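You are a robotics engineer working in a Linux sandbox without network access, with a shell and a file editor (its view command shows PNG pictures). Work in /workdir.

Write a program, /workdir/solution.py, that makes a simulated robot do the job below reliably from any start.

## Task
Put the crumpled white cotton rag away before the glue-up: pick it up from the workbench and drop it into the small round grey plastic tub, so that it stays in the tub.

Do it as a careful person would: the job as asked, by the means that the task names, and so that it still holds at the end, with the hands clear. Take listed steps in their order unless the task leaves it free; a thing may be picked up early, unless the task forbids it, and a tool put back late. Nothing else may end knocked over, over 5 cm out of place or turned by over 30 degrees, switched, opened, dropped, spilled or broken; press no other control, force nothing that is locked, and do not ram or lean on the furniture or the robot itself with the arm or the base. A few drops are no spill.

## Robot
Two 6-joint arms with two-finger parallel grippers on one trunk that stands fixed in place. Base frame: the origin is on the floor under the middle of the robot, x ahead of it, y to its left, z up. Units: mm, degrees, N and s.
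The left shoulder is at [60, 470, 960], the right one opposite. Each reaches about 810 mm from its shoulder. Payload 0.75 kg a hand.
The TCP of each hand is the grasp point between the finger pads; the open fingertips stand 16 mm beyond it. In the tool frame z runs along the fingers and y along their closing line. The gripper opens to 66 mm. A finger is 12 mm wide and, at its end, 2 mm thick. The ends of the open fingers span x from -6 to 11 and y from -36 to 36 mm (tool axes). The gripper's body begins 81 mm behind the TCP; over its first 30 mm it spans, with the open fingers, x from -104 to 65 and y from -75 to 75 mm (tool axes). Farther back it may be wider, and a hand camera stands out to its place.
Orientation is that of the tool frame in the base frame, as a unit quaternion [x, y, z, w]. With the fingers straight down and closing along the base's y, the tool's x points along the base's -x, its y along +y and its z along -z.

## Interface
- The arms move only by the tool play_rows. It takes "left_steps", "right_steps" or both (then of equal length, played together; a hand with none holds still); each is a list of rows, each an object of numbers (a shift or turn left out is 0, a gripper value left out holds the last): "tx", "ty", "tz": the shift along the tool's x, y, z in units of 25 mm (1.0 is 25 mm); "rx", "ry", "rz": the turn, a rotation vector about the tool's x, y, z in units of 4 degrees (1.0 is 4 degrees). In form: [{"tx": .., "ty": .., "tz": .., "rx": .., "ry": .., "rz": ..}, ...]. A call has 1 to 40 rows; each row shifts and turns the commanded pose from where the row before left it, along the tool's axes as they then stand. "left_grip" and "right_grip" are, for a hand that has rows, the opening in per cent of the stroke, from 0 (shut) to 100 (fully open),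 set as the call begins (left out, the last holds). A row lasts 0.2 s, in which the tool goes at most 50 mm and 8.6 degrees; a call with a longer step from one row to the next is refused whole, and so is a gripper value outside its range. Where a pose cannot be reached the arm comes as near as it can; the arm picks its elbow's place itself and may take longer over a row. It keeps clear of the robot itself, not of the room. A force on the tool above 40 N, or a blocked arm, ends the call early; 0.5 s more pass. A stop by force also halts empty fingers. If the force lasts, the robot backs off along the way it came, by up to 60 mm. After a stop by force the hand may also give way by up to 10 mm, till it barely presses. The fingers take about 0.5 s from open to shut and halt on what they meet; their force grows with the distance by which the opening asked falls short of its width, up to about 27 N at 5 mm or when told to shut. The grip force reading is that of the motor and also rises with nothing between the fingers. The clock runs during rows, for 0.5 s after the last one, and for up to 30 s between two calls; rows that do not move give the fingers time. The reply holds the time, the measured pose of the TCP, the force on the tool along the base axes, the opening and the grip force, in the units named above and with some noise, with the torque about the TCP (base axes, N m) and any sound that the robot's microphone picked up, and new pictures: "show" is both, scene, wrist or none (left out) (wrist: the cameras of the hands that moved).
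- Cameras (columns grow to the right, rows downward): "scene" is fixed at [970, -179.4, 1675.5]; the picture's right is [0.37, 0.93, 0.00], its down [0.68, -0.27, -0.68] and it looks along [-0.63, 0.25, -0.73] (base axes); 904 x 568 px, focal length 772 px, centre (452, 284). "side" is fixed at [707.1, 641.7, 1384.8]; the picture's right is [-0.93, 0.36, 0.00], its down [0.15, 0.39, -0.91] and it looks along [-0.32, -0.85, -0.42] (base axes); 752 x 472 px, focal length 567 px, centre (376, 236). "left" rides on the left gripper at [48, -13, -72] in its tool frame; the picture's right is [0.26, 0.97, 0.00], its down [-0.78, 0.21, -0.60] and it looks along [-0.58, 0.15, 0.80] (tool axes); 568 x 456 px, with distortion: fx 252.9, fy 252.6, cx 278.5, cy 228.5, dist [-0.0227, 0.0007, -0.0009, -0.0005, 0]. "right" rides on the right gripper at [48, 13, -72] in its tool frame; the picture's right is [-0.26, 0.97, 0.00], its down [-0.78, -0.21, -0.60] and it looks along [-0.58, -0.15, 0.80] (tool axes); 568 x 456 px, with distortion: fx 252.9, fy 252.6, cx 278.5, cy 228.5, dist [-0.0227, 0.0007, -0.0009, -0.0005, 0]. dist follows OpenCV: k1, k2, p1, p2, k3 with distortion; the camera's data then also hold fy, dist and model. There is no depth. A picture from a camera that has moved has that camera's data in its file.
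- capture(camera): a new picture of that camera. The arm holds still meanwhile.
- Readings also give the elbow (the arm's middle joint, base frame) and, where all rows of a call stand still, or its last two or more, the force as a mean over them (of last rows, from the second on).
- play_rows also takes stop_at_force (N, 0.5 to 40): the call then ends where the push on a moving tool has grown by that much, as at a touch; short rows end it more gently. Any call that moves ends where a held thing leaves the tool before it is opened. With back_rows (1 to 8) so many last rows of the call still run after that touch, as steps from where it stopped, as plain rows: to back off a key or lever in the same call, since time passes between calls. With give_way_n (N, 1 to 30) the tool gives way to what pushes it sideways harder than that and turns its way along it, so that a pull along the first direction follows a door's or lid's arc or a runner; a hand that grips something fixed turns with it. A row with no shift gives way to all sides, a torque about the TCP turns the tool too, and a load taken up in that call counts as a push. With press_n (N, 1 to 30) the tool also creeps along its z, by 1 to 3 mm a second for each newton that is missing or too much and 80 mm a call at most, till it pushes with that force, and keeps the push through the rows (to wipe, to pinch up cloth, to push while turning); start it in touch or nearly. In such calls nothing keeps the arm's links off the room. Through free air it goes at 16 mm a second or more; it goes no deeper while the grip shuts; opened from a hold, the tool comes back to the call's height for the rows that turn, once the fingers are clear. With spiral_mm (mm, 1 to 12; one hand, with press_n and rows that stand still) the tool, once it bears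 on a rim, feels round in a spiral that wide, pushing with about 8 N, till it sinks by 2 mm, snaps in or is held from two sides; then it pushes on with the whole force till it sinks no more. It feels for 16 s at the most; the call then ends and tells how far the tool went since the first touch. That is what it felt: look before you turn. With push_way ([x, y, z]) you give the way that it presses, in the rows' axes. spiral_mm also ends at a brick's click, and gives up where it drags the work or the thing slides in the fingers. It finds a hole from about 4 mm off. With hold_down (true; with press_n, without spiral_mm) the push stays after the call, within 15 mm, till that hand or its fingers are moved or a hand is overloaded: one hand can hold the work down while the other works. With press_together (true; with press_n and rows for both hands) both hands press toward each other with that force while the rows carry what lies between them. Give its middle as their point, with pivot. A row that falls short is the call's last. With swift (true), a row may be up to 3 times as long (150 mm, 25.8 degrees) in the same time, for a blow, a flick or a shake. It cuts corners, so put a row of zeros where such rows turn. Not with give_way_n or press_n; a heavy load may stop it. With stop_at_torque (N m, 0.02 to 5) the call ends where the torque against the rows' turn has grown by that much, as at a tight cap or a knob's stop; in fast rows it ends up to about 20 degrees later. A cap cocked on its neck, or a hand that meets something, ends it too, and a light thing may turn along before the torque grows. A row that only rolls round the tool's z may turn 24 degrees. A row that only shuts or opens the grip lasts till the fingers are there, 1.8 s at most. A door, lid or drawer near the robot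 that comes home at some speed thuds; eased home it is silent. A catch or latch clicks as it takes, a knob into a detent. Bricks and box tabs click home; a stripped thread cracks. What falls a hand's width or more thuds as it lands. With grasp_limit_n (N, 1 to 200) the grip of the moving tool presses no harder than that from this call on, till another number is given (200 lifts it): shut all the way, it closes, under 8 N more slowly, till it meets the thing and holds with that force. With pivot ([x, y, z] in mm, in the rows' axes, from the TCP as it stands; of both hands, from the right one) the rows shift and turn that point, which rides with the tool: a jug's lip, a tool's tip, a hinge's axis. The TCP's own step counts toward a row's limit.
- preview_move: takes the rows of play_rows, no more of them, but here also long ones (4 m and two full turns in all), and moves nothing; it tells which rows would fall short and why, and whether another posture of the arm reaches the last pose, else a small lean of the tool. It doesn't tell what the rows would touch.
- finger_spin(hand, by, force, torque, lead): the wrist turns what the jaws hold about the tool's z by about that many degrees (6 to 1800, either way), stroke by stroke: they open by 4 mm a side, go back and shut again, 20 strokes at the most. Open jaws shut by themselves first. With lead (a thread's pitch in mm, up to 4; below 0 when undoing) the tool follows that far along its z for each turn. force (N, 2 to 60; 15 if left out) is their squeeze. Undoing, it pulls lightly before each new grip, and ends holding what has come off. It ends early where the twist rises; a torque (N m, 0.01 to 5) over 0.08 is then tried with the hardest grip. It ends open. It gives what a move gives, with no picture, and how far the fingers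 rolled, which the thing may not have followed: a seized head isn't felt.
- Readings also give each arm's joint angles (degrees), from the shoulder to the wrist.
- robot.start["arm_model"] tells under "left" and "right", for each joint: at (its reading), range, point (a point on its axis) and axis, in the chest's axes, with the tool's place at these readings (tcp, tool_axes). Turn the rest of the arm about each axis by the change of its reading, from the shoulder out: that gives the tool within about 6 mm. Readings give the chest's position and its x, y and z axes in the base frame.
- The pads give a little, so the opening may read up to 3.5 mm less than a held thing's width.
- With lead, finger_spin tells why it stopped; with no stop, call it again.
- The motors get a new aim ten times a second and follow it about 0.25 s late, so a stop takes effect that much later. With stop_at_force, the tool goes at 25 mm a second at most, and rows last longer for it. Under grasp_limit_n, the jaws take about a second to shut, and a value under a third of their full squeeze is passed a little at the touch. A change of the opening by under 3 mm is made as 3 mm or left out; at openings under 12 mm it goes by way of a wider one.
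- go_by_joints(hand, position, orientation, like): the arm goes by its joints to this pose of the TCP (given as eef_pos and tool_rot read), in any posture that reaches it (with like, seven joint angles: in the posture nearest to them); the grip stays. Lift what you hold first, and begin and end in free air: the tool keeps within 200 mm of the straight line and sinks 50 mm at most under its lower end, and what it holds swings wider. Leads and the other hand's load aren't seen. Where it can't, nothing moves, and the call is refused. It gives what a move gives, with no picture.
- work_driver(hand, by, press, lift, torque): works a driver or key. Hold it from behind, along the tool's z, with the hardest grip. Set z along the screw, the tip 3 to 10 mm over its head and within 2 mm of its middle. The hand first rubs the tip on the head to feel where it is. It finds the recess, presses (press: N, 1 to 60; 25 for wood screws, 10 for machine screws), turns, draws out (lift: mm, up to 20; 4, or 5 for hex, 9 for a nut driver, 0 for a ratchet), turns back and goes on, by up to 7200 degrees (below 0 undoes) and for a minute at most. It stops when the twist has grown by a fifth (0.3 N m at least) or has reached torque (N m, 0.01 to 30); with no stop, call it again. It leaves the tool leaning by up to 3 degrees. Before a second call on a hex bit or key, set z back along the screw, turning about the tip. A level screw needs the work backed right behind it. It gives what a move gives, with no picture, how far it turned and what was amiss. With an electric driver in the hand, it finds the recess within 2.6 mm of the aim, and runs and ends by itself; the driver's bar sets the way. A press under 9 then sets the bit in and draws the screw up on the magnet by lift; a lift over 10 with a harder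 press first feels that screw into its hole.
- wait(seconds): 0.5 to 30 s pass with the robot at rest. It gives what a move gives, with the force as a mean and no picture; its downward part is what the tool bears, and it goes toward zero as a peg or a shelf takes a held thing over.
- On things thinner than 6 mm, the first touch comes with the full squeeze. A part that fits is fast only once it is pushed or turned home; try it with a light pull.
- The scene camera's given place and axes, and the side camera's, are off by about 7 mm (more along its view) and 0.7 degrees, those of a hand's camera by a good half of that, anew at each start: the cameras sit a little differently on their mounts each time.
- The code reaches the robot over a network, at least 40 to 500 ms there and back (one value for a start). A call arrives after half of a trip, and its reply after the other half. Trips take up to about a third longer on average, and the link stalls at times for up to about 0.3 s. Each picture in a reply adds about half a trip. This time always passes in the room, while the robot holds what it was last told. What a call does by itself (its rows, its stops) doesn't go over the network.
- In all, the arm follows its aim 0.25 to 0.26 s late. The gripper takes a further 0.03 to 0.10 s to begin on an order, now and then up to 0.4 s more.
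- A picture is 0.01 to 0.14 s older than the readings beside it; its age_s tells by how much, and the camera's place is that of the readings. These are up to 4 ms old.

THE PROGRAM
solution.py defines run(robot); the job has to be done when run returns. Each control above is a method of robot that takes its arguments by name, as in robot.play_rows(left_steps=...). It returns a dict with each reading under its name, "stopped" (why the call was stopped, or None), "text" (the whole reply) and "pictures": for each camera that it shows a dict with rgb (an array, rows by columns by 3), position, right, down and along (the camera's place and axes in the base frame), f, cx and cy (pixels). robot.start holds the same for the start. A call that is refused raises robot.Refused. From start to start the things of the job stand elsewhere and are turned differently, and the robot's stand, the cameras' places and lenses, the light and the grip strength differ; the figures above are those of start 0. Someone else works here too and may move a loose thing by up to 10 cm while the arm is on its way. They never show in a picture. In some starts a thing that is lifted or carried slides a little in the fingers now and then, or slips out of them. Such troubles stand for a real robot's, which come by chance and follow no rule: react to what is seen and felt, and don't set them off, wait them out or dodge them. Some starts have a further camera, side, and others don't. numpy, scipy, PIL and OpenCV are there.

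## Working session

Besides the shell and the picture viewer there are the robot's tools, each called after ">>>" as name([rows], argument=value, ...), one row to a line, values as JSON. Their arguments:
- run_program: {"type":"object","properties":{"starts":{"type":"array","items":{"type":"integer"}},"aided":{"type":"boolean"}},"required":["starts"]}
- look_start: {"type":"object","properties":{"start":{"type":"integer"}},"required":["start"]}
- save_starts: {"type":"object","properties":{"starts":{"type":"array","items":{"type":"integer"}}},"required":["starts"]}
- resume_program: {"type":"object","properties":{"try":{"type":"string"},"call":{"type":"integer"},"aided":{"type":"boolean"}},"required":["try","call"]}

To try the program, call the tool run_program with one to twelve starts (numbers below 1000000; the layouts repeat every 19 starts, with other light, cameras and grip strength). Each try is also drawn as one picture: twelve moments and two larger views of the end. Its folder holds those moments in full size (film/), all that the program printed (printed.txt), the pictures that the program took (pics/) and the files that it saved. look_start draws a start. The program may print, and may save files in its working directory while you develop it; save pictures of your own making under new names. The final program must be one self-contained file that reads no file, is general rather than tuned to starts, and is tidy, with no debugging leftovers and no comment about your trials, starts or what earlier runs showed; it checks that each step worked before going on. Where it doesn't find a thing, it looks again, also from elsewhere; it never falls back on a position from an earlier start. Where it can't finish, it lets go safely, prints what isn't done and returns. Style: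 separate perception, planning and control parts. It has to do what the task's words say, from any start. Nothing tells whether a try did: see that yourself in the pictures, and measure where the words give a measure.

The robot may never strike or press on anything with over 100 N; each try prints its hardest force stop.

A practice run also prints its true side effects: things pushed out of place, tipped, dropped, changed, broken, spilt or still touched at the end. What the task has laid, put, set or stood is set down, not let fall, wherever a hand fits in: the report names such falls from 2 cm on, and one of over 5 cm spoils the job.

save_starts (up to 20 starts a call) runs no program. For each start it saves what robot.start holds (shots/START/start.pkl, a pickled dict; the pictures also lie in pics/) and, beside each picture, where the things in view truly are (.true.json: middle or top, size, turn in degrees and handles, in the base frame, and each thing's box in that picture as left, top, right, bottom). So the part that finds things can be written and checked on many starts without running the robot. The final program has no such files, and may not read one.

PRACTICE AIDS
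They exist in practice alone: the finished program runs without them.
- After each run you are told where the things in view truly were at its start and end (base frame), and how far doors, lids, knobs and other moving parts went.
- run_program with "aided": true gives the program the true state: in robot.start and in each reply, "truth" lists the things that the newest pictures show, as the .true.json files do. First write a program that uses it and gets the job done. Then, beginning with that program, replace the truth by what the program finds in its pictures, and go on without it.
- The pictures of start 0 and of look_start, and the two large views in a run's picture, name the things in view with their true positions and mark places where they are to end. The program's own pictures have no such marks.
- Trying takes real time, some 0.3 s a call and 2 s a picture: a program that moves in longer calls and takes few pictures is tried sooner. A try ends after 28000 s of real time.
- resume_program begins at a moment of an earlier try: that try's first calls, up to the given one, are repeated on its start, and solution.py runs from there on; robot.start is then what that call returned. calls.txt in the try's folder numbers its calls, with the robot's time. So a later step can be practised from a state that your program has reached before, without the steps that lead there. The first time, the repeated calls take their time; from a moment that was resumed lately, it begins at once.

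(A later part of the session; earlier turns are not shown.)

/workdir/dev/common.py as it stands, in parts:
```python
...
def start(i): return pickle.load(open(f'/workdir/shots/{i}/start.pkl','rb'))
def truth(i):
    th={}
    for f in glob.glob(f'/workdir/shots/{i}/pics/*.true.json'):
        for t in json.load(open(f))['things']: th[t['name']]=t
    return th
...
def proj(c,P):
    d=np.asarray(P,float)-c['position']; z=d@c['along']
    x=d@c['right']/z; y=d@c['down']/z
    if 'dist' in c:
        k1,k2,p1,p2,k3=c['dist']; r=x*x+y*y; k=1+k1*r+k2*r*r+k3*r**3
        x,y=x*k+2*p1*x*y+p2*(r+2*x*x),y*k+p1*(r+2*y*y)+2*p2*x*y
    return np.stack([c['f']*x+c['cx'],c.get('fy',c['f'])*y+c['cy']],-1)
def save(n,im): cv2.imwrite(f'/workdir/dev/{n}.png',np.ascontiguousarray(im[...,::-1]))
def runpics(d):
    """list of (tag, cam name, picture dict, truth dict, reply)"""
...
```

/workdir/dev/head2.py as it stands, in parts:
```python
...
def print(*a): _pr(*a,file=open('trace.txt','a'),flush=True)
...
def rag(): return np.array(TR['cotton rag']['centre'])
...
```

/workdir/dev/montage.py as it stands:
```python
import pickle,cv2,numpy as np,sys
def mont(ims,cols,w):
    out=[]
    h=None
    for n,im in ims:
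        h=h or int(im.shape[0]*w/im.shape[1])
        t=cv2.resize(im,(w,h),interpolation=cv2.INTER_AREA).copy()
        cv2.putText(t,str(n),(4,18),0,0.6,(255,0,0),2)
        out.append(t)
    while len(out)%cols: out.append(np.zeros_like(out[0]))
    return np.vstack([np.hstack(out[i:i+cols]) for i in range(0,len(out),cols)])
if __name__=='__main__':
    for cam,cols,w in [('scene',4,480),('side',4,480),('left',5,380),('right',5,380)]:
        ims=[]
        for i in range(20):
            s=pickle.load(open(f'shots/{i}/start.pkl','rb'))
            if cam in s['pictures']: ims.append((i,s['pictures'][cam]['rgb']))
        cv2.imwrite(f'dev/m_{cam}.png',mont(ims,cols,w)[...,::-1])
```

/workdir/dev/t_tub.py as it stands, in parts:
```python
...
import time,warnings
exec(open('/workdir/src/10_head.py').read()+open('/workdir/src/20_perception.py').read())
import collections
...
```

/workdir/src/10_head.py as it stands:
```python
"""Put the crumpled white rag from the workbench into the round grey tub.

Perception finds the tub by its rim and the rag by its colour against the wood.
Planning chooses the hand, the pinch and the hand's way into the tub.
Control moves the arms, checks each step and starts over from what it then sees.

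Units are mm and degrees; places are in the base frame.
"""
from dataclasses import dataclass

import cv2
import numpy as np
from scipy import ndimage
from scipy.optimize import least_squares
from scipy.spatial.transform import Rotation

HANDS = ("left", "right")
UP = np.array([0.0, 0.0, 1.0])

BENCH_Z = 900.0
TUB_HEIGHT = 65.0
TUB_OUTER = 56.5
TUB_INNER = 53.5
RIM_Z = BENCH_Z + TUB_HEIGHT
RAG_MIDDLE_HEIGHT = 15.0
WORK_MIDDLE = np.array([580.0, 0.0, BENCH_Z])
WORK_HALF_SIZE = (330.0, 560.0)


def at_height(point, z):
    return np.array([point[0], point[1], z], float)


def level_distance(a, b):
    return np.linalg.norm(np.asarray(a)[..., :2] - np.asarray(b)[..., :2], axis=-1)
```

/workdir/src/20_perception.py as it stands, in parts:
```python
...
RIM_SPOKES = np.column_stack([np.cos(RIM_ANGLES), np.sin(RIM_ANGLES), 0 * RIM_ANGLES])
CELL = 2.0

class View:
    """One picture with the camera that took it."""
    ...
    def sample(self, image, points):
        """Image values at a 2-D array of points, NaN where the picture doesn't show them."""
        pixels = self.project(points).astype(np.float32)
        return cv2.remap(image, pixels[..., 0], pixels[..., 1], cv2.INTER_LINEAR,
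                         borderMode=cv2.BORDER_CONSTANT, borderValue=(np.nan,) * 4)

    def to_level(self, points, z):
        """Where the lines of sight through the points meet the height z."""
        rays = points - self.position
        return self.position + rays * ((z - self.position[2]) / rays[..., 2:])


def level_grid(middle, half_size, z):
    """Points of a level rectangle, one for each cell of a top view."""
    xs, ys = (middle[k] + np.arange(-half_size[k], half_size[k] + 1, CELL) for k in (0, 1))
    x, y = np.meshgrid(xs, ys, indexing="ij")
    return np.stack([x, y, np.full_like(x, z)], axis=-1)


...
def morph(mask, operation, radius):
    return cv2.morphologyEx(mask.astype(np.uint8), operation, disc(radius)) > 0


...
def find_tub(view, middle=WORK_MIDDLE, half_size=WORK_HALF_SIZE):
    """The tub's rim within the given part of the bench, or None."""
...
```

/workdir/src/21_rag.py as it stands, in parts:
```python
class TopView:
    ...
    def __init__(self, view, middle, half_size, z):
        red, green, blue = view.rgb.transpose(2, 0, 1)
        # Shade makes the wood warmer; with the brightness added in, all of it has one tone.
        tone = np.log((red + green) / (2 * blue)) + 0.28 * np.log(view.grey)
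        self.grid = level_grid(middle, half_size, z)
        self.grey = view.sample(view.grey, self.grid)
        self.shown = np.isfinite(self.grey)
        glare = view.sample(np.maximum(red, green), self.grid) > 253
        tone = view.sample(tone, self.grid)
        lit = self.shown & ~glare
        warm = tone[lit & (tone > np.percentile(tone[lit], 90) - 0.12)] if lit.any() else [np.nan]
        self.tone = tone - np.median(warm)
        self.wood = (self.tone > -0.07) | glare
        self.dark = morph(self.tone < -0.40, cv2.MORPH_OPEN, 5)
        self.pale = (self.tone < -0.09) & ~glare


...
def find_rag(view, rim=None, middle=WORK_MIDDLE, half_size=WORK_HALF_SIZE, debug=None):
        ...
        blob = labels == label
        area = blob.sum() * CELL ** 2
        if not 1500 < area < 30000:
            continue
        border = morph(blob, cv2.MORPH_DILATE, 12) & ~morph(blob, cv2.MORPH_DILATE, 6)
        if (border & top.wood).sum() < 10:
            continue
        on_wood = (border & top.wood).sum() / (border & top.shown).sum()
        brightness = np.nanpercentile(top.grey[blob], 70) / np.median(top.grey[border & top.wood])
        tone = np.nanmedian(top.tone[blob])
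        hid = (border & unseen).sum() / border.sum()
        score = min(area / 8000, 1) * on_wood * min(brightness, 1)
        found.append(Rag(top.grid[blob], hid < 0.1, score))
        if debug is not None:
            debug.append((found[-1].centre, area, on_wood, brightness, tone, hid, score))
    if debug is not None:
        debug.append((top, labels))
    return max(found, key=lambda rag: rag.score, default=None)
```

View /workdir/dev/a.png

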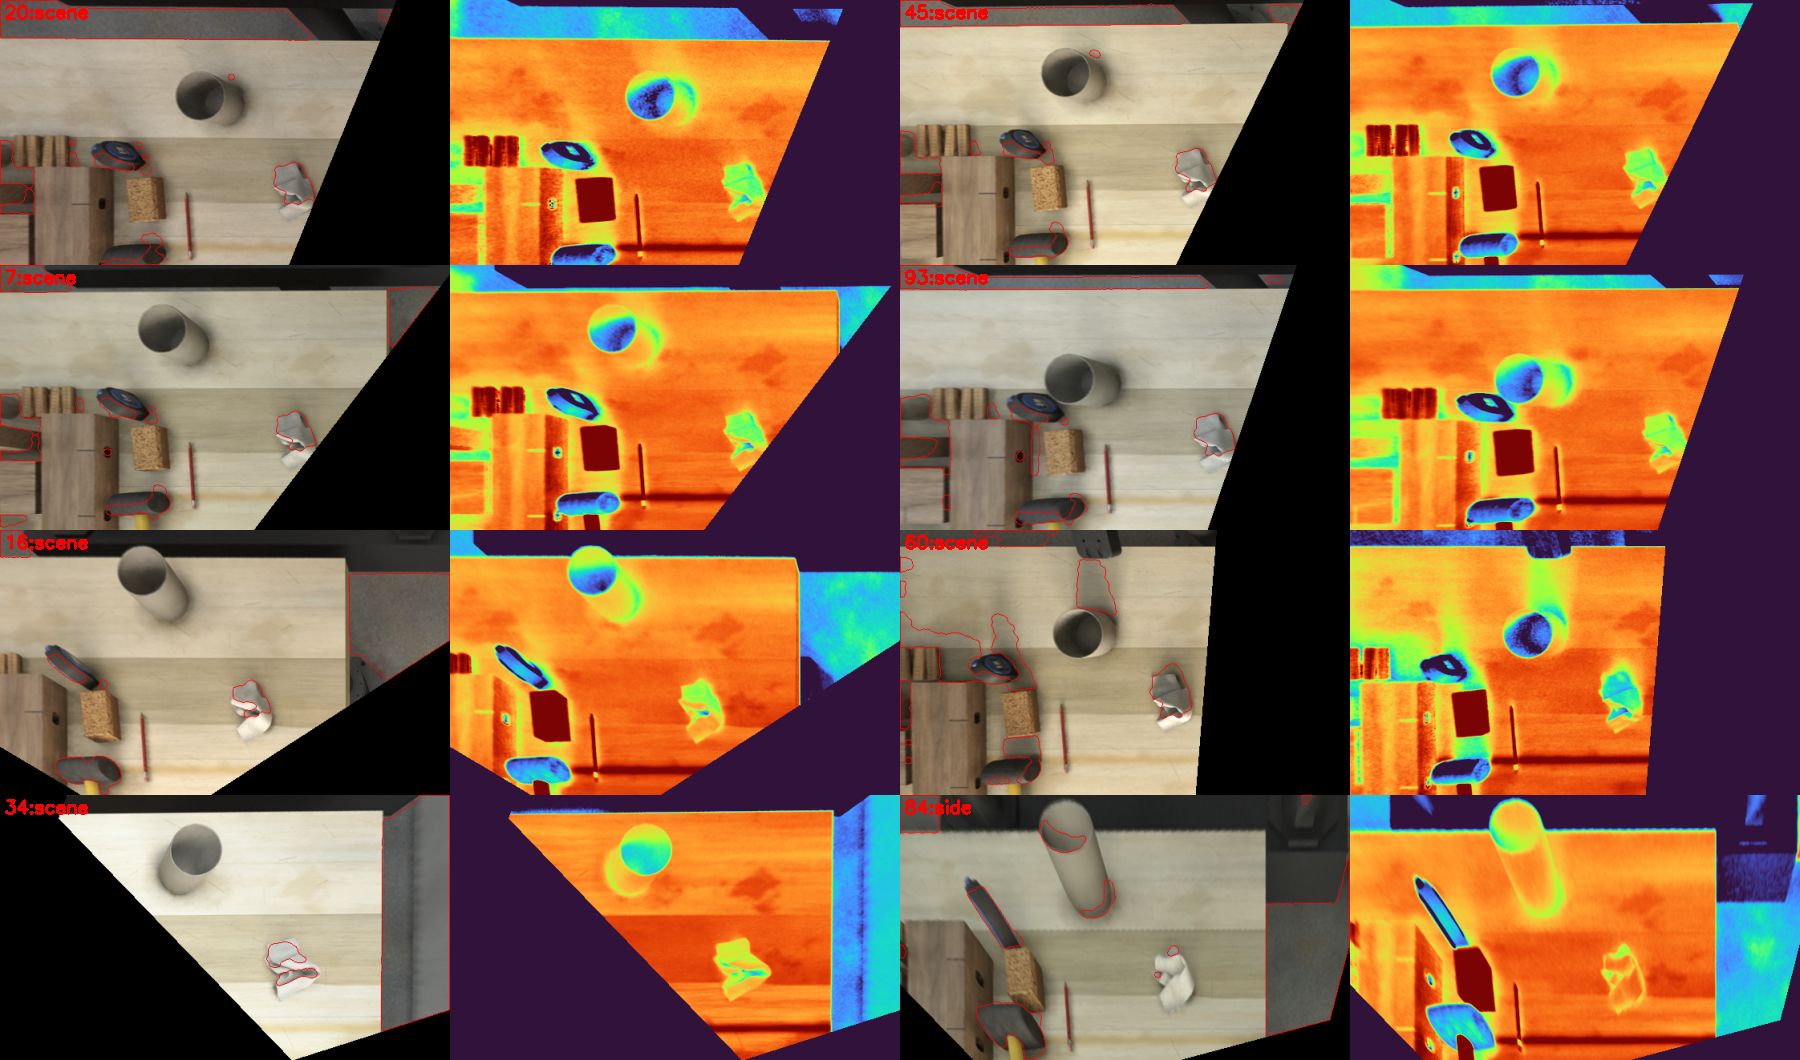

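```bash
cd /workdir; python3 - <<'EOF'
s=open('src/21_rag.py').read()
s=s.replace("""        self.grey = view.sample(view.grey, self.grid)
        self.shown = np.isfinite(self.grey)
""","""        grey = view.sample(view.grey, self.grid)
        self.shown = np.isfinite(grey)
""")
s=s.replace("""        warm = tone[lit & (tone > np.percentile(tone[lit], 90) - 0.12)] if lit.any() else [np.nan]
        self.tone = tone - np.median(warm)
""","""        bench = lit & (tone > np.nanpercentile(np.where(lit, tone, np.nan), 90) - 0.12)
        self.tone = tone - np.median(tone[bench])
        self.brightness = grey / np.median(grey[bench])
""")
s=s.replace("brightness = np.nanpercentile(top.grey[blob], 70) / np.median(top.grey[border & top.wood])","brightness = np.nanpercentile(top.brightness[blob], 85)")
s=s.replace("min(brightness, 1)","min(brightness, 1) ** 2")
open('src/21_rag.py','w').write(s)
EOF
cd dev; python3 -W ignore t_rag.py starts | cut -c1-150; python3 -W ignore t_rag.py | cut -c1-150| grep -A12 -E "'left'|'right'"
```

```text
== ('start', 'scene') 100 t 0.15 none [] split [34]
   ex ey area onwood bright tone hid score
[[  -37.13   -28.6   2460.       0.77     0.75    -0.23     0.       0.19]
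 [  -23.13   -21.04  6100.       0.79     0.87    -0.17     0.       0.55]
 [   -5.34    -3.49  9236.       0.95     0.96    -0.14     0.       0.81]
 [   10.42    11.9  11392.       1.       1.09    -0.12     0.21     1.  ]
 [   16.5     24.77 12216.       1.       1.17    -0.11     0.23     1.  ]]
   false 217
      (np.float64(0.42), 3, [267.0, -199.0], [25656.0, 0.94, 0.67, -0.25, 0.06])
      (np.float64(0.42), 50, [267.0, -191.0], [24080.0, 0.94, 0.67, -0.23, 0.06])
      (np.float64(0.41), 60, [556.0, -388.0], [27560.0, 0.61, 0.81, -0.16, 0.19])
      (np.float64(0.38), 71, [280.0, -382.0], [11636.0, 0.48, 0.88, -0.27, 0.49])
      (np.float64(0.34), 35, [280.0, -505.0], [6392.0, 0.64, 0.81, -0.26, 0.33])
      (np.float64(0.31), 7, [658.0, -513.0], [9412.0, 0.93, 0.58, -0.14, 0.0])
== ('start', 'right') 100 t 0.15 none [0, 1, 3, 4, 7, 8, 9, 10, 11, 12, 13, 14, 15, 17, 18, 19, 20, 21, 22, 23, 24, 26, 27, 28, 29, 30, 31, 32, 33, 34
   ex ey area onwood bright tone hid score
[[  -61.6    -47.51  1800.       0.35     0.72    -0.35     0.26     0.07]
 [  -56.06   -41.77  1939.2      0.39     0.78    -0.31     0.33     0.08]
 [  -16.33   -22.02  6872.       0.47     0.86    -0.17     0.47     0.28]
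 [   37.06     3.93 10706.4      0.64     0.95    -0.13     0.6      0.52]
 [   38.82    16.35 12132.       0.7      0.96    -0.13     0.6      0.55]]
   false 465
      (np.float64(0.44), 18, [804.0, -363.0], [19708.0, 0.44, 1.07, -0.11, 0.06])
      (np.float64(0.44), 58, [274.0, -74.0], [26036.0, 0.63, 0.83, -0.26, 0.46])
      (np.float64(0.42), 18, [757.0, -473.0], [12236.0, 0.49, 0.92, -0.13, 0.0])
      (np.float64(0.36), 21, [271.0, 69.0], [10908.0, 0.69, 0.73, -0.23, 0.41])
      (np.float64(0.36), 30, [264.0, -216.0], [13712.0, 0.73, 0.7, -0.32, 0.23])
      (np.float64(0.35), 22, [648.0, 49.0], [6792.0, 0.6, 0.84, -0.15, 0.38])
== ('start', 'left') 100 t 0.14 none [7, 14, 29, 35, 45, 67, 79, 86] split []
   ex ey area onwood bright tone hid score
[[  -69.85   -43.9   3904.       0.59     0.73    -0.22     0.       0.29]
 [  -46.83   -34.15  9352.6      0.98     0.81    -0.18     0.       0.64]
 [   -4.32    -0.58 11752.       1.       0.88    -0.14     0.       0.78]
 [   53.17    20.57 15020.6      1.       0.96    -0.12     0.01     0.91]
 [   63.08    24.99 15548.       1.       1.01    -0.11     0.15     0.99]]
   false 141
      (np.float64(0.9), 67, [657.0, 165.0], [8344.0, 1.0, 0.95, -0.14, 0.0])
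      (np.float64(0.86), 14, [757.0, 174.0], [16056.0, 1.0, 0.93, -0.13, 0.0])
      (np.float64(0.8), 45, [753.0, 185.0], [16336.0, 0.98, 0.9, -0.18, 0.0])
      (np.float64(0.73), 29, [657.0, 168.0], [8436.0, 1.0, 0.85, -0.15, 0.0])
      (np.float64(0.72), 7, [754.0, 194.0], [17356.0, 1.0, 0.85, -0.19, 0.0])
      (np.float64(0.72), 86, [663.0, 164.0], [8796.0, 1.0, 0.85, -0.15, 0.0])
== ('start', 'side') 100 t 0.15 none [84] split [88, 97]
   ex ey area onwood bright tone hid score
[[  -41.16   -51.55  1632.       0.74     0.83    -0.21     0.       0.16]
 [  -22.37   -32.21  2472.       0.79     0.87    -0.18     0.       0.24]
 [   -2.87    -3.29  9692.       0.94     0.97    -0.14     0.       0.83]
 [   19.49    20.36 15300.       1.       1.14    -0.13     0.19     1.  ]
 [   40.16    53.66 18960.       1.       1.21    -0.11     0.24     1.  ]]
   false 215
      (np.float64(0.38), 34, [286.0, -473.0], [11668.0, 0.66, 0.76, -0.1, 0.31])
      (np.float64(0.37), 84, [558.0, -325.0], [8528.0, 0.91, 0.64, -0.33, 0.06])
      (np.float64(0.34), 60, [551.0, -416.0], [15996.0, 0.52, 0.81, -0.16, 0.24])
      (np.float64(0.33), 34, [859.0, -242.0], [9652.0, 0.83, 0.63, -0.32, 0.14])
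      (np.float64(0.3), 60, [568.0, -262.0], [6212.0, 0.56, 0.83, -0.13, 0.17])
      (np.float64(0.28), 11, [515.0, 479.0], [14256.0, 0.77, 0.6, -0.28, 0.6])
== ('watch', 'right') 8 t 0.15 none [] split []
   ex ey area onwood bright tone hid score
[[  -46.49   -54.13 10108.       0.95     0.77    -0.17     0.       0.56]
 [  -41.71   -46.74 10234.       0.96     0.79    -0.17     0.       0.61]
 [   -7.68    -6.9  11448.       0.99     0.91    -0.14     0.       0.83]
 [    3.46    39.23 13940.6      1.       0.97    -0.12     0.       0.93]
 [    5.08    40.17 14236.       1.       0.98    -0.12     0.       0.93]]
   false 32
      (np.float64(0.25), '009_start31', [579.0, 413.0], [27528.0, 0.36, 0.83, -0.29, 0.62])
      (np.float64(0.24), '009_start31', [273.0, -180.0], [12108.0, 0.62, 0.62, -0.31, 0.46])
      (np.float64(0.19), '009_start36', [273.0, -24.0], [10164.0, 0.46, 0.64, -0.21, 0.54])
      (np.float64(0.18), '009_start35', [846.0, 328.0], [21108.0, 0.39, 0.68, -0.34, 0.58])
      (np.float64(0.13), '009_start36', [883.0, 370.0], [4540.0, 0.4, 0.77, -0.31, 0.55])
--
== ('look', 'left') 8 t 0.03 none [] split []
   ex ey area onwood bright tone hid score
[[  -15.2    -11.05  9996.       0.95     0.73    -0.19     0.       0.53]
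 [  -14.52    -9.96 10213.       0.95     0.75    -0.19     0.       0.55]
 [    2.82    -3.88 11666.       0.97     0.82    -0.16     0.       0.65]
 [   14.24     4.4  12512.8      1.       0.9     -0.13     0.       0.8 ]
 [   14.29     5.82 12580.       1.       0.91    -0.13     0.01     0.82]]
   false 7
      (np.float64(0.05), '009_start35', [592.0, -45.0], [10588.0, 0.52, 0.32, -0.38, 0.44])
      (np.float64(0.02), '009_start16', [596.0, 11.0], [2072.0, 0.61, 0.37, -0.38, 0.33])
      (np.float64(0.02), '009_start43', [644.0, 18.0], [3972.0, 0.46, 0.28, -0.38, 0.49])
      (np.float64(0.01), '/009_start1', [637.0, 12.0], [3200.0, 0.46, 0.27, -0.37, 0.48])
      (np.float64(0.01), '009_start21', [550.0, -7.0], [1520.0, 0.41, 0.26, -0.39, 0.48])
--
== ('pre', 'left') 16 t 0.03 none [] split []
   ex ey area onwood bright tone hid score
[[  -16.9    -16.99  8900.       0.94     0.63    -0.25     0.       0.39]
 [  -15.77   -11.92  9284.       0.95     0.64    -0.22     0.       0.39]
 [   -5.82    -0.16 11004.       0.99     0.76    -0.17     0.02     0.58]
 [    8.77    10.63 14319.       1.       0.95    -0.15     0.12     0.87]
 [   10.95    10.84 14580.       1.       0.98    -0.14     0.13     0.94]]
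   false 19
      (np.float64(0.35), '010_start60', [724.0, -32.0], [8384.0, 0.81, 0.66, -0.26, 0.15])
      (np.float64(0.28), '010_start31', [734.0, -44.0], [6936.0, 0.99, 0.57, -0.32, 0.0])
      (np.float64(0.24), '009_start31', [724.0, -37.0], [7096.0, 0.88, 0.56, -0.34, 0.08])
      (np.float64(0.23), '010_start21', [728.0, -42.0], [6424.0, 0.92, 0.56, -0.35, 0.04])
      (np.float64(0.22), '009_start21', [724.0, -38.0], [6780.0, 0.88, 0.54, -0.36, 0.07])
--
== ('aim', 'left') 8 t 0.16 none ['/010_start2', '010_start21', '/010_start3', '010_start71'] split []
   ex ey area onwood bright tone hid score
[[  -41.47   -36.13  3132.       0.89     0.84    -0.24     0.       0.27]
 [  -40.62   -33.8   3590.4      0.9      0.84    -0.23     0.02     0.32]
 [  -16.48   -12.29  9088.       0.99     0.87    -0.14     0.28     0.66]
 [    4.92    -0.06 12168.2      1.       1.06    -0.12     0.42     0.86]
 [    5.29     0.63 12200.       1.       1.09    -0.12     0.42     0.89]]
   false 31
      (np.float64(0.48), '010_start21', [477.0, -479.0], [21740.0, 1.0, 0.69, -0.36, 0.0])
      (np.float64(0.36), '010_start31', [824.0, -96.0], [7392.0, 0.64, 0.78, -0.24, 0.31])
      (np.float64(0.33), '010_start71', [271.0, -269.0], [14092.0, 0.84, 0.63, -0.29, 0.22])
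      (np.float64(0.29), '/010_start2', [286.0, -361.0], [7240.0, 0.86, 0.61, -0.24, 0.53])
      (np.float64(0.26), '010_start18', [850.0, 82.0], [4132.0, 0.5, 1.08, -0.26, 0.46])
```

```bash
cd /workdir; python3 - <<'EOF'
s=open('src/21_rag.py').read()
s=s.replace("""        grey = view.sample(view.grey, self.grid)
        self.shown = np.isfinite(grey)
""","""        self.blue = view.sample(blue.copy(), self.grid)
        self.shown = np.isfinite(self.blue)
""")
s=s.replace("self.brightness = grey / np.median(grey[bench])","self.wood_blue = np.median(self.blue[bench])")
s=s.replace("brightness = np.nanpercentile(top.brightness[blob], 85)","brightness = np.nanpercentile(top.blue[blob], 90) / np.sqrt(top.wood_blue * np.median(top.blue[border & top.wood]))")
s=s.replace("score = min(area / 8000, 1) * on_wood * min(brightness, 1) ** 2","score = min(area / 7000, 1, 17000 / area) * on_wood * min(brightness, 1) ** 4")
open('src/21_rag.py','w').write(s)
s=open('src/10_head.py').read()
s=s.replace("WORK_MIDDLE = np.array([580.0, 0.0, BENCH_Z])\nWORK_HALF_SIZE = (330.0, 560.0)","WORK_MIDDLE = np.array([610.0, 0.0, BENCH_Z])\nWORK_HALF_SIZE = (300.0, 560.0)")
open('src/10_head.py','w').write(s)
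EOF
cd dev; python3 -W ignore t_rag.py starts | cut -c1-150 | grep -v "^   ex" | sed 's/np.float64//'; python3 -W ignore t_rag.py | cut -c1-150| grep -A10 -E "'left'|'right'"| grep -v "^   ex"| sed 's/np.float64//'
```

```text
== ('start', 'scene') 100 t 0.14 none [] split [34]
[[  -37.13   -28.6   2460.       0.77     0.9     -0.23     0.       0.19]
 [  -22.89   -21.04  6152.       0.79     1.08    -0.17     0.       0.78]
 [   -5.36    -3.49  9236.       0.95     1.18    -0.14     0.       0.95]
 [   10.42    12.11 11400.       1.       1.41    -0.12     0.21     1.  ]
 [   16.5     24.77 12216.       1.       1.51    -0.11     0.23     1.  ]]
   false 198
      ((0.57), 46, [719.0, -305.0], [5184.0, 0.77, 1.09, -0.12, 0.04])
      ((0.54), 95, [724.0, -331.0], [5620.0, 0.67, 1.11, -0.13, 0.11])
      ((0.5), 10, [779.0, -281.0], [4992.0, 0.69, 1.32, -0.12, 0.13])
      ((0.48), 93, [668.0, -234.0], [5316.0, 0.64, 1.1, -0.14, 0.25])
      ((0.47), 31, [853.0, -261.0], [6036.0, 0.7, 0.94, -0.33, 0.2])
      ((0.47), 45, [644.0, -521.0], [6808.0, 0.92, 0.85, -0.13, 0.0])
== ('start', 'right') 100 t 0.14 none [0, 1, 3, 4, 7, 8, 9, 10, 11, 12, 13, 14, 15, 17, 18, 19, 20, 21, 22, 23, 24, 26, 27, 28, 29, 30, 31, 32, 33, 34
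[[  -61.6    -47.48  1800.       0.35     0.78    -0.35     0.27     0.09]
 [  -55.62   -41.32  1875.4      0.39     0.81    -0.34     0.34     0.09]
 [  -14.1    -20.34  7330.       0.47     0.9     -0.17     0.48     0.25]
 [   49.35     2.16 10559.       0.63     1.13    -0.14     0.6      0.59]
 [   68.05    16.35 12028.       0.7      1.17    -0.13     0.6      0.6 ]]
   false 324
      ((0.54), 18, [750.0, -474.0], [11168.0, 0.54, 1.42, -0.13, 0.0])
      ((0.5), 3, [654.0, 47.0], [5900.0, 0.6, 1.02, -0.14, 0.38])
      ((0.45), 22, [648.0, 49.0], [6792.0, 0.6, 0.94, -0.15, 0.38])
      ((0.44), 18, [804.0, -363.0], [19140.0, 0.49, 1.26, -0.1, 0.06])
      ((0.42), 98, [654.0, 45.0], [4856.0, 0.6, 1.03, -0.12, 0.39])
      ((0.4), 62, [342.0, -311.0], [3616.0, 0.77, 1.17, -0.2, 0.14])
== ('start', 'left') 100 t 0.14 none [7, 14, 29, 35, 45, 67, 79, 86] split []
[[  -69.86   -43.91  8184.       0.85     0.83    -0.22     0.       0.45]
 [  -46.88   -34.99  9343.2      0.98     0.92    -0.18     0.       0.71]
 [   -4.29    -0.58 11734.       1.       1.02    -0.14     0.       1.  ]
 [   53.16    20.58 14995.       1.       1.11    -0.12     0.01     1.  ]
 [   63.09    24.94 15544.       1.       1.14    -0.11     0.15     1.  ]]
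   false 199
      ((1.0), 14, [757.0, 174.0], [16032.0, 1.0, 1.08, -0.13, 0.0])
      ((1.0), 67, [658.0, 165.0], [8304.0, 1.0, 1.06, -0.14, 0.0])
      ((0.98), 45, [753.0, 186.0], [16300.0, 0.98, 1.01, -0.17, 0.0])
      ((0.9), 29, [657.0, 168.0], [8380.0, 1.0, 0.97, -0.15, 0.0])
      ((0.87), 7, [754.0, 194.0], [17356.0, 1.0, 0.97, -0.18, 0.0])
      ((0.86), 86, [663.0, 164.0], [8788.0, 1.0, 0.96, -0.14, 0.0])
== ('start', 'side') 100 t 0.14 none [84] split [88, 97]
[[  -41.16   -51.55  1632.       0.74     0.86    -0.21     0.       0.14]
 [  -22.3    -32.21  2472.       0.8      1.06    -0.18     0.       0.32]
 [   -2.44    -3.27  9784.       0.94     1.17    -0.14     0.       0.94]
 [   19.49    20.36 15308.       1.       1.39    -0.13     0.2      1.  ]
 [   40.16    53.95 18968.       1.       1.5     -0.11     0.24     1.  ]]
   false 192
      ((0.7), 80, [849.0, -337.0], [7308.0, 0.7, 1.02, -0.33, 0.1])
      ((0.68), 84, [828.0, -278.0], [15576.0, 0.96, 0.92, -0.29, 0.0])
      ((0.63), 34, [676.0, -543.0], [5708.0, 0.81, 0.99, -0.12, 0.0])
      ((0.55), 84, [558.0, -325.0], [8532.0, 0.9, 0.89, -0.33, 0.06])
      ((0.52), 60, [551.0, -417.0], [16156.0, 0.52, 1.22, -0.16, 0.24])
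      ((0.5), 60, [567.0, -262.0], [6248.0, 0.56, 1.05, -0.13, 0.17])
== ('watch', 'right') 8 t 0.13 none [] split []
[[  -46.49   -54.16 10144.       0.95     0.89    -0.17     0.       0.59]
 [  -41.72   -46.75 10257.4      0.96     0.92    -0.17     0.       0.71]
 [   -7.67    -6.91 11442.       0.99     1.06    -0.14     0.       0.99]
 [    3.47    39.25 13951.8      1.       1.13    -0.12     0.       1.  ]
 [    5.09    40.21 14236.       1.       1.13    -0.12     0.       1.  ]]
   false 25
      ((0.2), '009_start31', [579.0, 413.0], [27536.0, 0.36, 0.98, -0.29, 0.62])
      ((0.19), '009_start36', [883.0, 370.0], [4544.0, 0.4, 0.92, -0.31, 0.55])
      ((0.14), '009_start35', [846.0, 328.0], [21116.0, 0.39, 0.82, -0.34, 0.58])
--
== ('look', 'left') 8 t 0.03 none [] split []
[[  -15.2    -11.05  9996.       0.95     0.88    -0.19     0.       0.59]
 [  -14.52    -9.96 10213.       0.95     0.91    -0.19     0.       0.67]
 [    2.82    -3.88 11666.       0.97     1.      -0.16     0.       0.95]
 [   14.24     4.4  12512.8      1.       1.07    -0.13     0.       0.99]
 [   14.29     5.82 12580.       1.       1.07    -0.13     0.01     1.  ]]
   false 7
      ((0.01), '009_start16', [596.0, 11.0], [2072.0, 0.61, 0.46, -0.38, 0.33])
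      ((0.01), '009_start35', [592.0, -45.0], [10588.0, 0.52, 0.33, -0.38, 0.44])
      ((0.0), '/009_start1', [637.0, 12.0], [3200.0, 0.46, 0.3, -0.37, 0.48])
--
== ('pre', 'left') 16 t 0.03 none [] split []
[[  -16.9    -16.99  8900.       0.94     0.81    -0.25     0.       0.42]
 [  -15.77   -11.92  9284.       0.95     0.82    -0.22     0.       0.43]
 [   -5.82    -0.16 11004.       0.99     0.93    -0.17     0.02     0.74]
 [    8.77    10.63 14319.       1.       1.08    -0.15     0.12     1.  ]
 [   10.95    10.84 14580.       1.       1.11    -0.14     0.13     1.  ]]
   false 19
      ((0.3), '010_start60', [724.0, -32.0], [8384.0, 0.81, 0.78, -0.26, 0.15])
      ((0.22), '009_start31', [724.0, -37.0], [7096.0, 0.88, 0.71, -0.34, 0.08])
      ((0.2), '009_start21', [724.0, -38.0], [6780.0, 0.88, 0.69, -0.36, 0.07])
--
== ('aim', 'left') 8 t 0.13 none ['/010_start2', '010_start21', '/010_start3', '010_start71'] split []
[[  -41.47   -36.13  3132.       0.89     0.87    -0.24     0.       0.25]
 [  -40.62   -33.8   3590.4      0.9      0.88    -0.23     0.02     0.32]
 [  -16.48   -12.29  9088.       0.99     0.96    -0.14     0.28     0.79]
 [    4.92    -0.06 12168.2      1.       1.03    -0.12     0.42     0.9 ]
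 [    5.29     0.63 12200.       1.       1.04    -0.12     0.42     0.9 ]]
   false 29
      ((0.47), '010_start31', [824.0, -96.0], [7392.0, 0.64, 0.92, -0.24, 0.31])
      ((0.44), '010_start71', [836.0, -99.0], [6260.0, 0.49, 1.05, -0.29, 0.48])
      ((0.41), '010_start21', [477.0, -479.0], [21736.0, 1.0, 0.85, -0.35, 0.0])
```

```bash
cd /workdir/dev; cat > v_top.py <<'EOF'
from common import *
ims=[]
for d in ['010_start2','010_start60','010_start31','010_start3']:
    for tag,c,p,tr,rep in runpics('/workdir/runs/'+d):
        if (tag,c) in [('top','left'),('top','right'),('check','right'),('back','scene')]:
            im=p['rgb']
            if c=='scene':
                q=proj(p,np.array(tr['duct end cap']['centre'])).astype(int); im=np.pad(im,((200,200),(200,200),(0,0)))[q[1]+200-114:q[1]+200+114,q[0]+200-142:q[0]+200+142]; im=cv2.resize(im,(568,456))
            ims.append((d[4:]+' '+tag+' '+c,im))
save('a',mont(ims,4,450))
EOF
python3 v_top.py
```

```text
(no output)
```

View /workdir/dev/a.png

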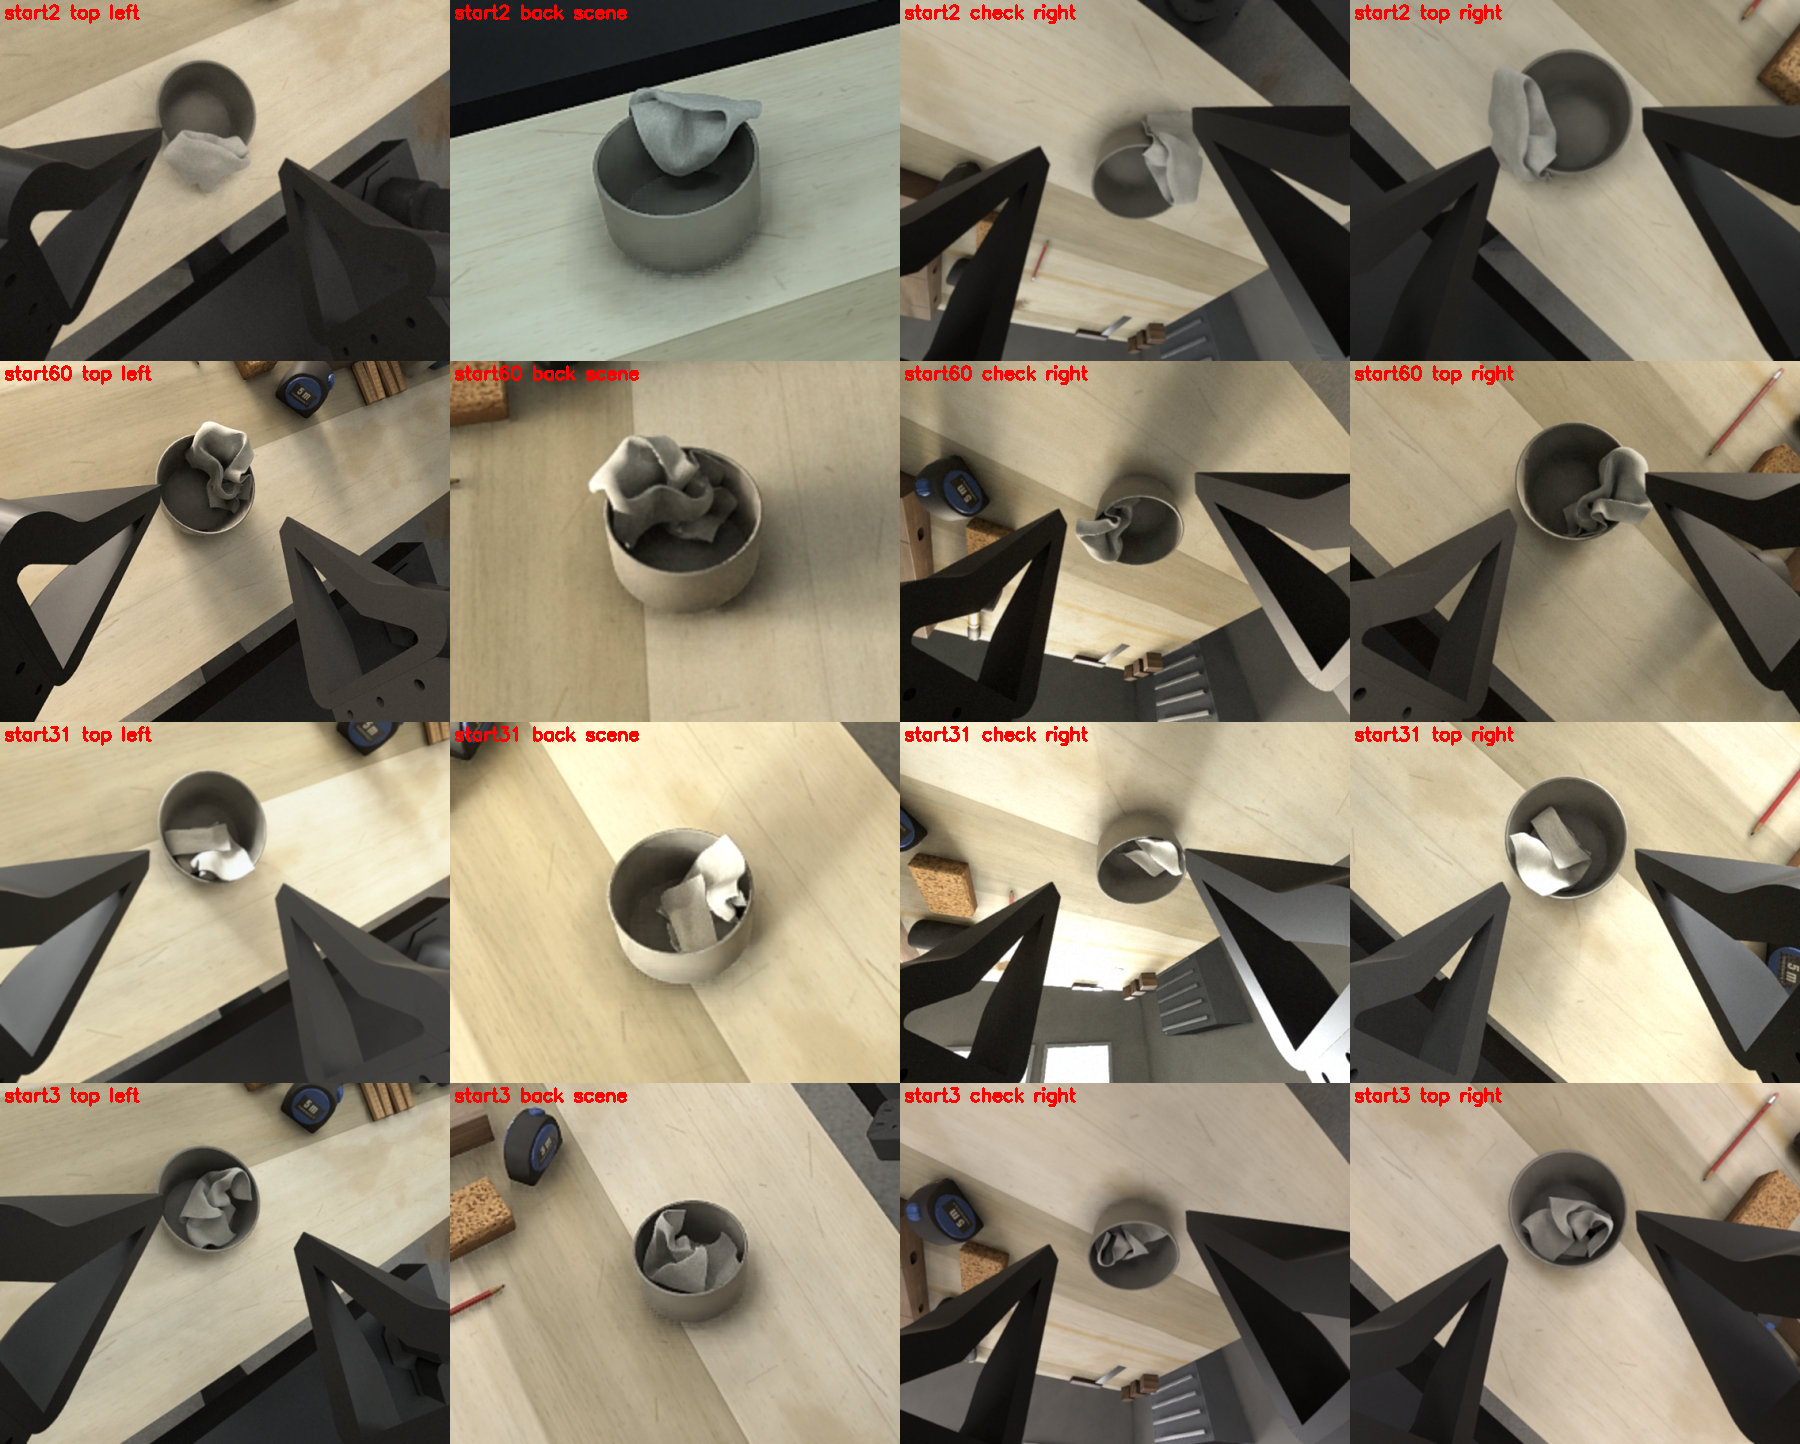

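```bash
cd /workdir/dev; python3 - <<'EOF'
from common import *
s=start(0); print(s.keys()); print(s['arm_model']['left'])
import collections
print(np.ptp([start(i)['chest position'] for i in range(0,100,3)],axis=0) if 'chest position' in s else [k for k in s if 'chest' in k])
from scipy.spatial.transform import Rotation as R
for h in('left','right'):
    print(h,sorted(set(tuple(np.round(np.array(start(i)[h+'_eef_pos'])/10).astype(int))+tuple(np.round(R.from_quat(start(i)[h+'_tool_rot']).as_euler('ZYX',degrees=True)/5).astype(int)*5) for i in range(19))))
EOF
```

```text
dict_keys(['stopped', 'text', 'time', 'left_eef_pos', 'left_tool_rot', 'left_wrist_force', 'left_torque', 'left_width', 'left_grip_force', 'left_joint angles', 'left_elbow', 'right_eef_pos', 'right_tool_rot', 'right_wrist_force', 'right_torque', 'right_width', 'right_grip_force', 'right_joint angles', 'right_elbow', 'chest position', 'chest axes', 'pictures', 'arm_model'])
{'at': [59.83, 16.15, 0.0, 50.31, 0.0, 114.22, 59.75], 'range': [[-175.0, 175.0], [-104.0, 70.0], [0.0, 0.0], [2.0, 178.0], [-175.0, 175.0], [-105.0, 126.0], [-175.0, 175.0]], 'point': [[60.0, 470.0, -48.0], [60.0, 470.0, 0.0], [60.0, 470.0, 0.0], [130.7, 348.4, 271.6], [222.8, 189.9, 351.5], [268.9, 110.6, 391.4], [268.2, 111.7, 286.7]], 'axis': [[0.0, 0.0, -1.0], [0.8646, 0.5025, 0.0], [0.0, 0.0, 0.0], [0.8646, 0.5025, 0.0], [-0.4607, 0.7926, -0.3995], [0.8646, 0.5025, -0.0001], [0.006, -0.0102, 0.9999]], 'slides': [False, False, False, False, False, False, False], 'tcp': [267.8, 112.6, 191.7], 'tool_axes': [[-1.0, 0.0007, 0.0052], [0.0008, 0.9999, 0.0102], [-0.0052, 0.0102, -0.9999]]}
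[0.4 0.4 0.4]
left [(np.int64(26), np.int64(13), np.int64(115), np.int64(-180), np.int64(0), np.int64(180)), (np.int64(26), np.int64(13), np.int64(115), np.int64(180), np.int64(0), np.int64(180)), (np.int64(26), np.int64(14), np.int64(115), np.int64(180), np.int64(0), np.int64(180)), (np.int64(27), np.int64(11), np.int64(115), np.int64(-180), np.int64(0), np.int64(180)), (np.int64(27), np.int64(11), np.int64(115), np.int64(180), np.int64(0), np.int64(180)), (np.int64(27), np.int64(12), np.int64(115), np.int64(-180), np.int64(0), np.int64(180)), (np.int64(29), np.int64(21), np.int64(115), np.int64(-180), np.int64(0), np.int64(180)), (np.int64(30), np.int64(19), np.int64(115), np.int64(180), np.int64(0), np.int64(180)), (np.int64(31), np.int64(18), np.int64(115), np.int64(-180), np.int64(0), np.int64(180)), (np.int64(31), np.int64(18), np.int64(115), np.int64(180), np.int64(0), np.int64(180))]
right [(np.int64(26), np.int64(-13), np.int64(115), np.int64(-180), np.int64(0), np.int64(-180)), (np.int64(26), np.int64(-12), np.int64(115), np.int64(-180), np.int64(0), np.int64(-180)), (np.int64(27), np.int64(-12), np.int64(115), np.int64(-180), np.int64(0), np.int64(-180)), (np.int64(27), np.int64(-12), np.int64(115), np.int64(180), np.int64(0), np.int64(-180)), (np.int64(27), np.int64(-11), np.int64(115), np.int64(180), np.int64(0), np.int64(-180)), (np.int64(27), np.int64(-10), np.int64(115), np.int64(180), np.int64(0), np.int64(-180)), (np.int64(28), np.int64(-9), np.int64(115), np.int64(-180), np.int64(0), np.int64(-180)), (np.int64(28), np.int64(-9), np.int64(115), np.int64(180), np.int64(0), np.int64(-180)), (np.int64(28), np.int64(-8), np.int64(115), np.int64(-180), np.int64(0), np.int64(-180)), (np.int64(28), np.int64(-7), np.int64(115), np.int64(-180), np.int64(0), np.int64(-180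)), (np.int64(30), np.int64(-47), np.int64(116), np.int64(180), np.int64(0), np.int64(-180)), (np.int64(30), np.int64(-47), np.int64(116), np.int64(180), np.int64(0), np.int64(180))]
```

```bash
cd /workdir; cat > src/10_head.py <<'EOF'
"""Put the crumpled white rag from the workbench into the round grey tub.

Perception finds the tub by its rim and the rag by its colour against the wood.
Planning chooses the hand, the pinch and the hand's way into the tub.
Control moves the arms, checks each step and carries on from what it then sees.

Units are mm and degrees; places are in the base frame.
"""
import itertools
from dataclasses import astuple, dataclass, replace

import cv2
import numpy as np
from scipy import ndimage
from scipy.optimize import least_squares
from scipy.spatial.transform import Rotation

HANDS = ("left", "right")
UP = np.array([0.0, 0.0, 1.0])

BENCH_Z = 900.0
TUB_HEIGHT = 65.0
TUB_OUTER = 56.5
TUB_INNER = 53.5
RIM_Z = BENCH_Z + TUB_HEIGHT
RAG_Z = BENCH_Z + 15.0
WORK_MIDDLE = np.array([610.0, 0.0, BENCH_Z])
WORK_HALF_SIZE = (300.0, 560.0)


def at_height(point, z):
    return np.array([point[0], point[1], z], float)


def level_distance(a, b):
    return np.linalg.norm(np.asarray(a)[..., :2] - np.asarray(b)[..., :2], axis=-1)
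EOF
cat > src/21_rag.py <<'EOF'


class Colours:
    """A 2-D array of points on and over the bench, sorted by their colour in a picture."""

    def __init__(self, view, points):
        red, green, blue = cv2.split(view.rgb)
        # Shade makes the wood warmer; with the brightness added in, all of it has one tone.
        tone = view.sample(np.log((red + green) / (2 * blue)) + 0.28 * np.log(view.grey), points)
        glare = view.sample(np.maximum(red, green), points) > 253
        self.shown = np.isfinite(tone)
        lit = self.shown & ~glare
        bench = lit & (tone > (np.percentile(tone[lit], 90) - 0.12 if lit.any() else 0))
        blue = view.sample(blue, points)
        self.tone = tone - (np.median(tone[bench]) if bench.any() else np.nan)
        self.whiteness = blue / (np.median(blue[bench]) if bench.any() else np.nan)
        self.wood = (self.tone > -0.07) | glare
        self.pale = (self.tone < -0.09) & ~glare
        self.dark = self.tone < -0.40


@dataclass
class Rag:
    """The cells of the bench that the rag covers, and the tub's place, as one camera sees them."""
    cells: np.ndarray
    tub: np.ndarray
    score: float

    @property
    def centre(self):
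        return self.cells.mean(axis=0)


def behind_tub(view, tub, grid):
    """Which points of a level grid the tub hides from the camera."""
    hidden = np.zeros(grid.shape[:2], bool)
    for z in np.linspace(tub[2] - TUB_HEIGHT, tub[2], 8):
        hidden |= level_distance(view.to_level(grid, z), tub) < TUB_OUTER + 5
    return hidden


def rag_likeness(colours, blob):
    """From 0 to 1: is the blob rag-sized, set in wood and whiter than that wood?"""
    border = morph(blob, cv2.MORPH_DILATE, 12) & ~morph(blob, cv2.MORPH_DILATE, 6) & colours.shown
    wood = border & colours.wood
    area = blob.sum() * CELL ** 2
    if area < 1000 or wood.sum() < 10:
        return 0.0
    whiteness = np.nanpercentile(colours.whiteness[blob], 90)
    contrast = whiteness / np.median(colours.whiteness[wood])
    return (min(area / 6000, 1, (17000 / area) ** 2)
            * min(wood.sum() / border.sum() / 0.85, 1)
            * min(whiteness / 0.9, 1) ** 2 * min(contrast, 1) ** 2
            * np.interp(np.nanmedian(colours.tone[blob]), [-0.4, -0.25], [0.2, 1]))


def find_rag(view, tub, middle=WORK_MIDDLE, half_size=WORK_HALF_SIZE):
    """What looks most like the rag within the given part of the bench, outside the tub; or None."""
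    rim = find_tub(view, tub, NEARBY)
    tub = rim.centre if rim else tub
    grid = level_grid(middle, half_size, RAG_Z)
    colours = Colours(view, grid)
    dark = morph(morph(colours.dark, cv2.MORPH_OPEN, 5), cv2.MORPH_DILATE, 4)
    cloth = morph(colours.pale & ~dark & ~behind_tub(view, tub, grid), cv2.MORPH_OPEN, 4)
    cloth = ndimage.binary_fill_holes(morph(cloth, cv2.MORPH_CLOSE, 6))
    labels, count = ndimage.label(morph(cloth, cv2.MORPH_OPEN, 8))
    blobs = [labels == label for label in range(1, count + 1)]
    rags = [Rag(grid[blob], tub, rag_likeness(colours, blob)) for blob in blobs]
    return max((rag for rag in rags if rag.score > 0.2), key=lambda rag: rag.score, default=None)


def free_places(view, radius):
    """Places on the bench with bare wood all round them."""
    grid = level_grid(WORK_MIDDLE, WORK_HALF_SIZE, BENCH_Z)
    colours = Colours(view, grid)
    bare = morph(colours.wood & (colours.whiteness > 0.6), cv2.MORPH_CLOSE, 2)
    room = ndimage.distance_transform_edt(np.pad(bare, 1))[1:-1, 1:-1] * CELL
    return grid[::10, ::10][room[::10, ::10] > radius]
EOF
sed -i 's/^CELL = 2.0/CELL = 2.0\nNEARBY = (130.0, 130.0)/' src/20_perception.py
cat > dev/t_rag.py <<'EOF'
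from common import *
import time,warnings,collections
exec(''.join(open(f).read() for f in sorted(glob.glob('/workdir/src/[12]*.py'))))
np.set_printoptions(precision=2,suppress=True,linewidth=200)
res=collections.defaultdict(list)
_rl=rag_likeness
def rag_likeness(c,b):
    s=_rl(c,b); DBG.append((b,s)); return s
def one(key,name,c,p,tr,local=False):
    global DBG
    v=View(c,p); t=np.array(tr['duct end cap']['centre']); r=np.array(tr['cotton rag']['centre'])
    DBG=[]; t0=time.time(); a=(r,(200,200)) if local else (WORK_MIDDLE,WORK_HALF_SIZE)
    f=find_rag(v,at_height(t,RIM_Z),*a); g=level_grid(*a,915)
    c=[(g[b].mean(0),s) for b,s in DBG]
    good=[d for d in c if level_distance(d[0],r)<110]; bad=[d for d in c if level_distance(d[0],r)>=110]
    res[key].append((name,max([d[1] for d in good],default=0),max(bad,key=lambda d:d[1],default=(r,0)),time.time()-t0))
for i in range(100):
    s=start(i)
    for c in s['pictures']: one(('start',c),i,c,s['pictures'][c],truth(i))
for d in sorted(glob.glob('/workdir/runs/009*')+glob.glob('/workdir/runs/010*')):
    for tag,c,p,tr,rep in runpics(d):
        if tag in('look','pre','aim','watch'): one((tag,c),d[-11:],c,p,tr,c=='left' and tag!='aim')
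for k,v in res.items():
    print(k,len(v),'t %.2f'%np.mean([x[3] for x in v]),'true',np.percentile([x[1] for x in v],[0,2,5,20,50]),'false',np.percentile([x[2][1] for x in v],[50,90,98,100]),'beaten',[(x[0],round(x[1],2),round(float(x[2][1]),2)) for x in v if x[2][1]>max(x[1],0.35)][:6])
EOF
cd dev; python3 -W ignore t_rag.py | sed 's/np.float64//g'
```

```text
('start', 'scene') 100 t 0.18 true [0.69 0.91 0.93 1.   1.  ] false [0.08 0.37 0.41 0.55] beaten []
('start', 'right') 100 t 0.22 true [0. 0. 0. 0. 0.] false [0.11 0.25 0.36 0.64] beaten [(18, 0, 0.64), (60, (0.39), 0.4), (62, 0, 0.36), (68, 0, 0.35)]
('start', 'left') 100 t 0.34 true [0.   0.56 0.82 0.99 1.  ] false [0.05 0.14 0.25 0.44] beaten []
('start', 'side') 100 t 0.19 true [0.   0.31 0.47 0.96 1.  ] false [0.06 0.27 0.45 0.89] beaten [(20, (0.3), 0.35), (60, (0.55), 0.62), (84, 0.0, 0.45)]
('watch', 'scene') 8 t 0.17 true [0.86 0.87 0.89 0.96 1.  ] false [0.14 0.3  0.38 0.4 ] beaten []
('watch', 'right') 8 t 0.23 true [0.77 0.8  0.85 1.   1.  ] false [0.1 0.2 0.2 0.2] beaten []
('look', 'scene') 8 t 0.20 true [0.88 0.88 0.9  0.96 1.  ] false [0.15 0.3  0.38 0.4 ] beaten []
('look', 'left') 8 t 0.16 true [0.75 0.77 0.81 0.96 1.  ] false [0. 0. 0. 0.] beaten []
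('pre', 'scene') 16 t 0.18 true [0.72 0.72 0.73 0.87 0.99] false [0.11 0.4  0.43 0.45] beaten []
('pre', 'left') 16 t 0.11 true [0.54 0.54 0.55 0.72 0.88] false [0.04 0.15 0.34 0.42] beaten []
('aim', 'scene') 8 t 0.18 true [0.96 0.96 0.97 0.98 1.  ] false [0.1  0.4  0.42 0.43] beaten []
('aim', 'left') 8 t 0.23 true [0.   0.   0.   0.   0.15] false [0.23 0.44 0.48 0.48] beaten [('010_start71', 0, 0.42)]
```

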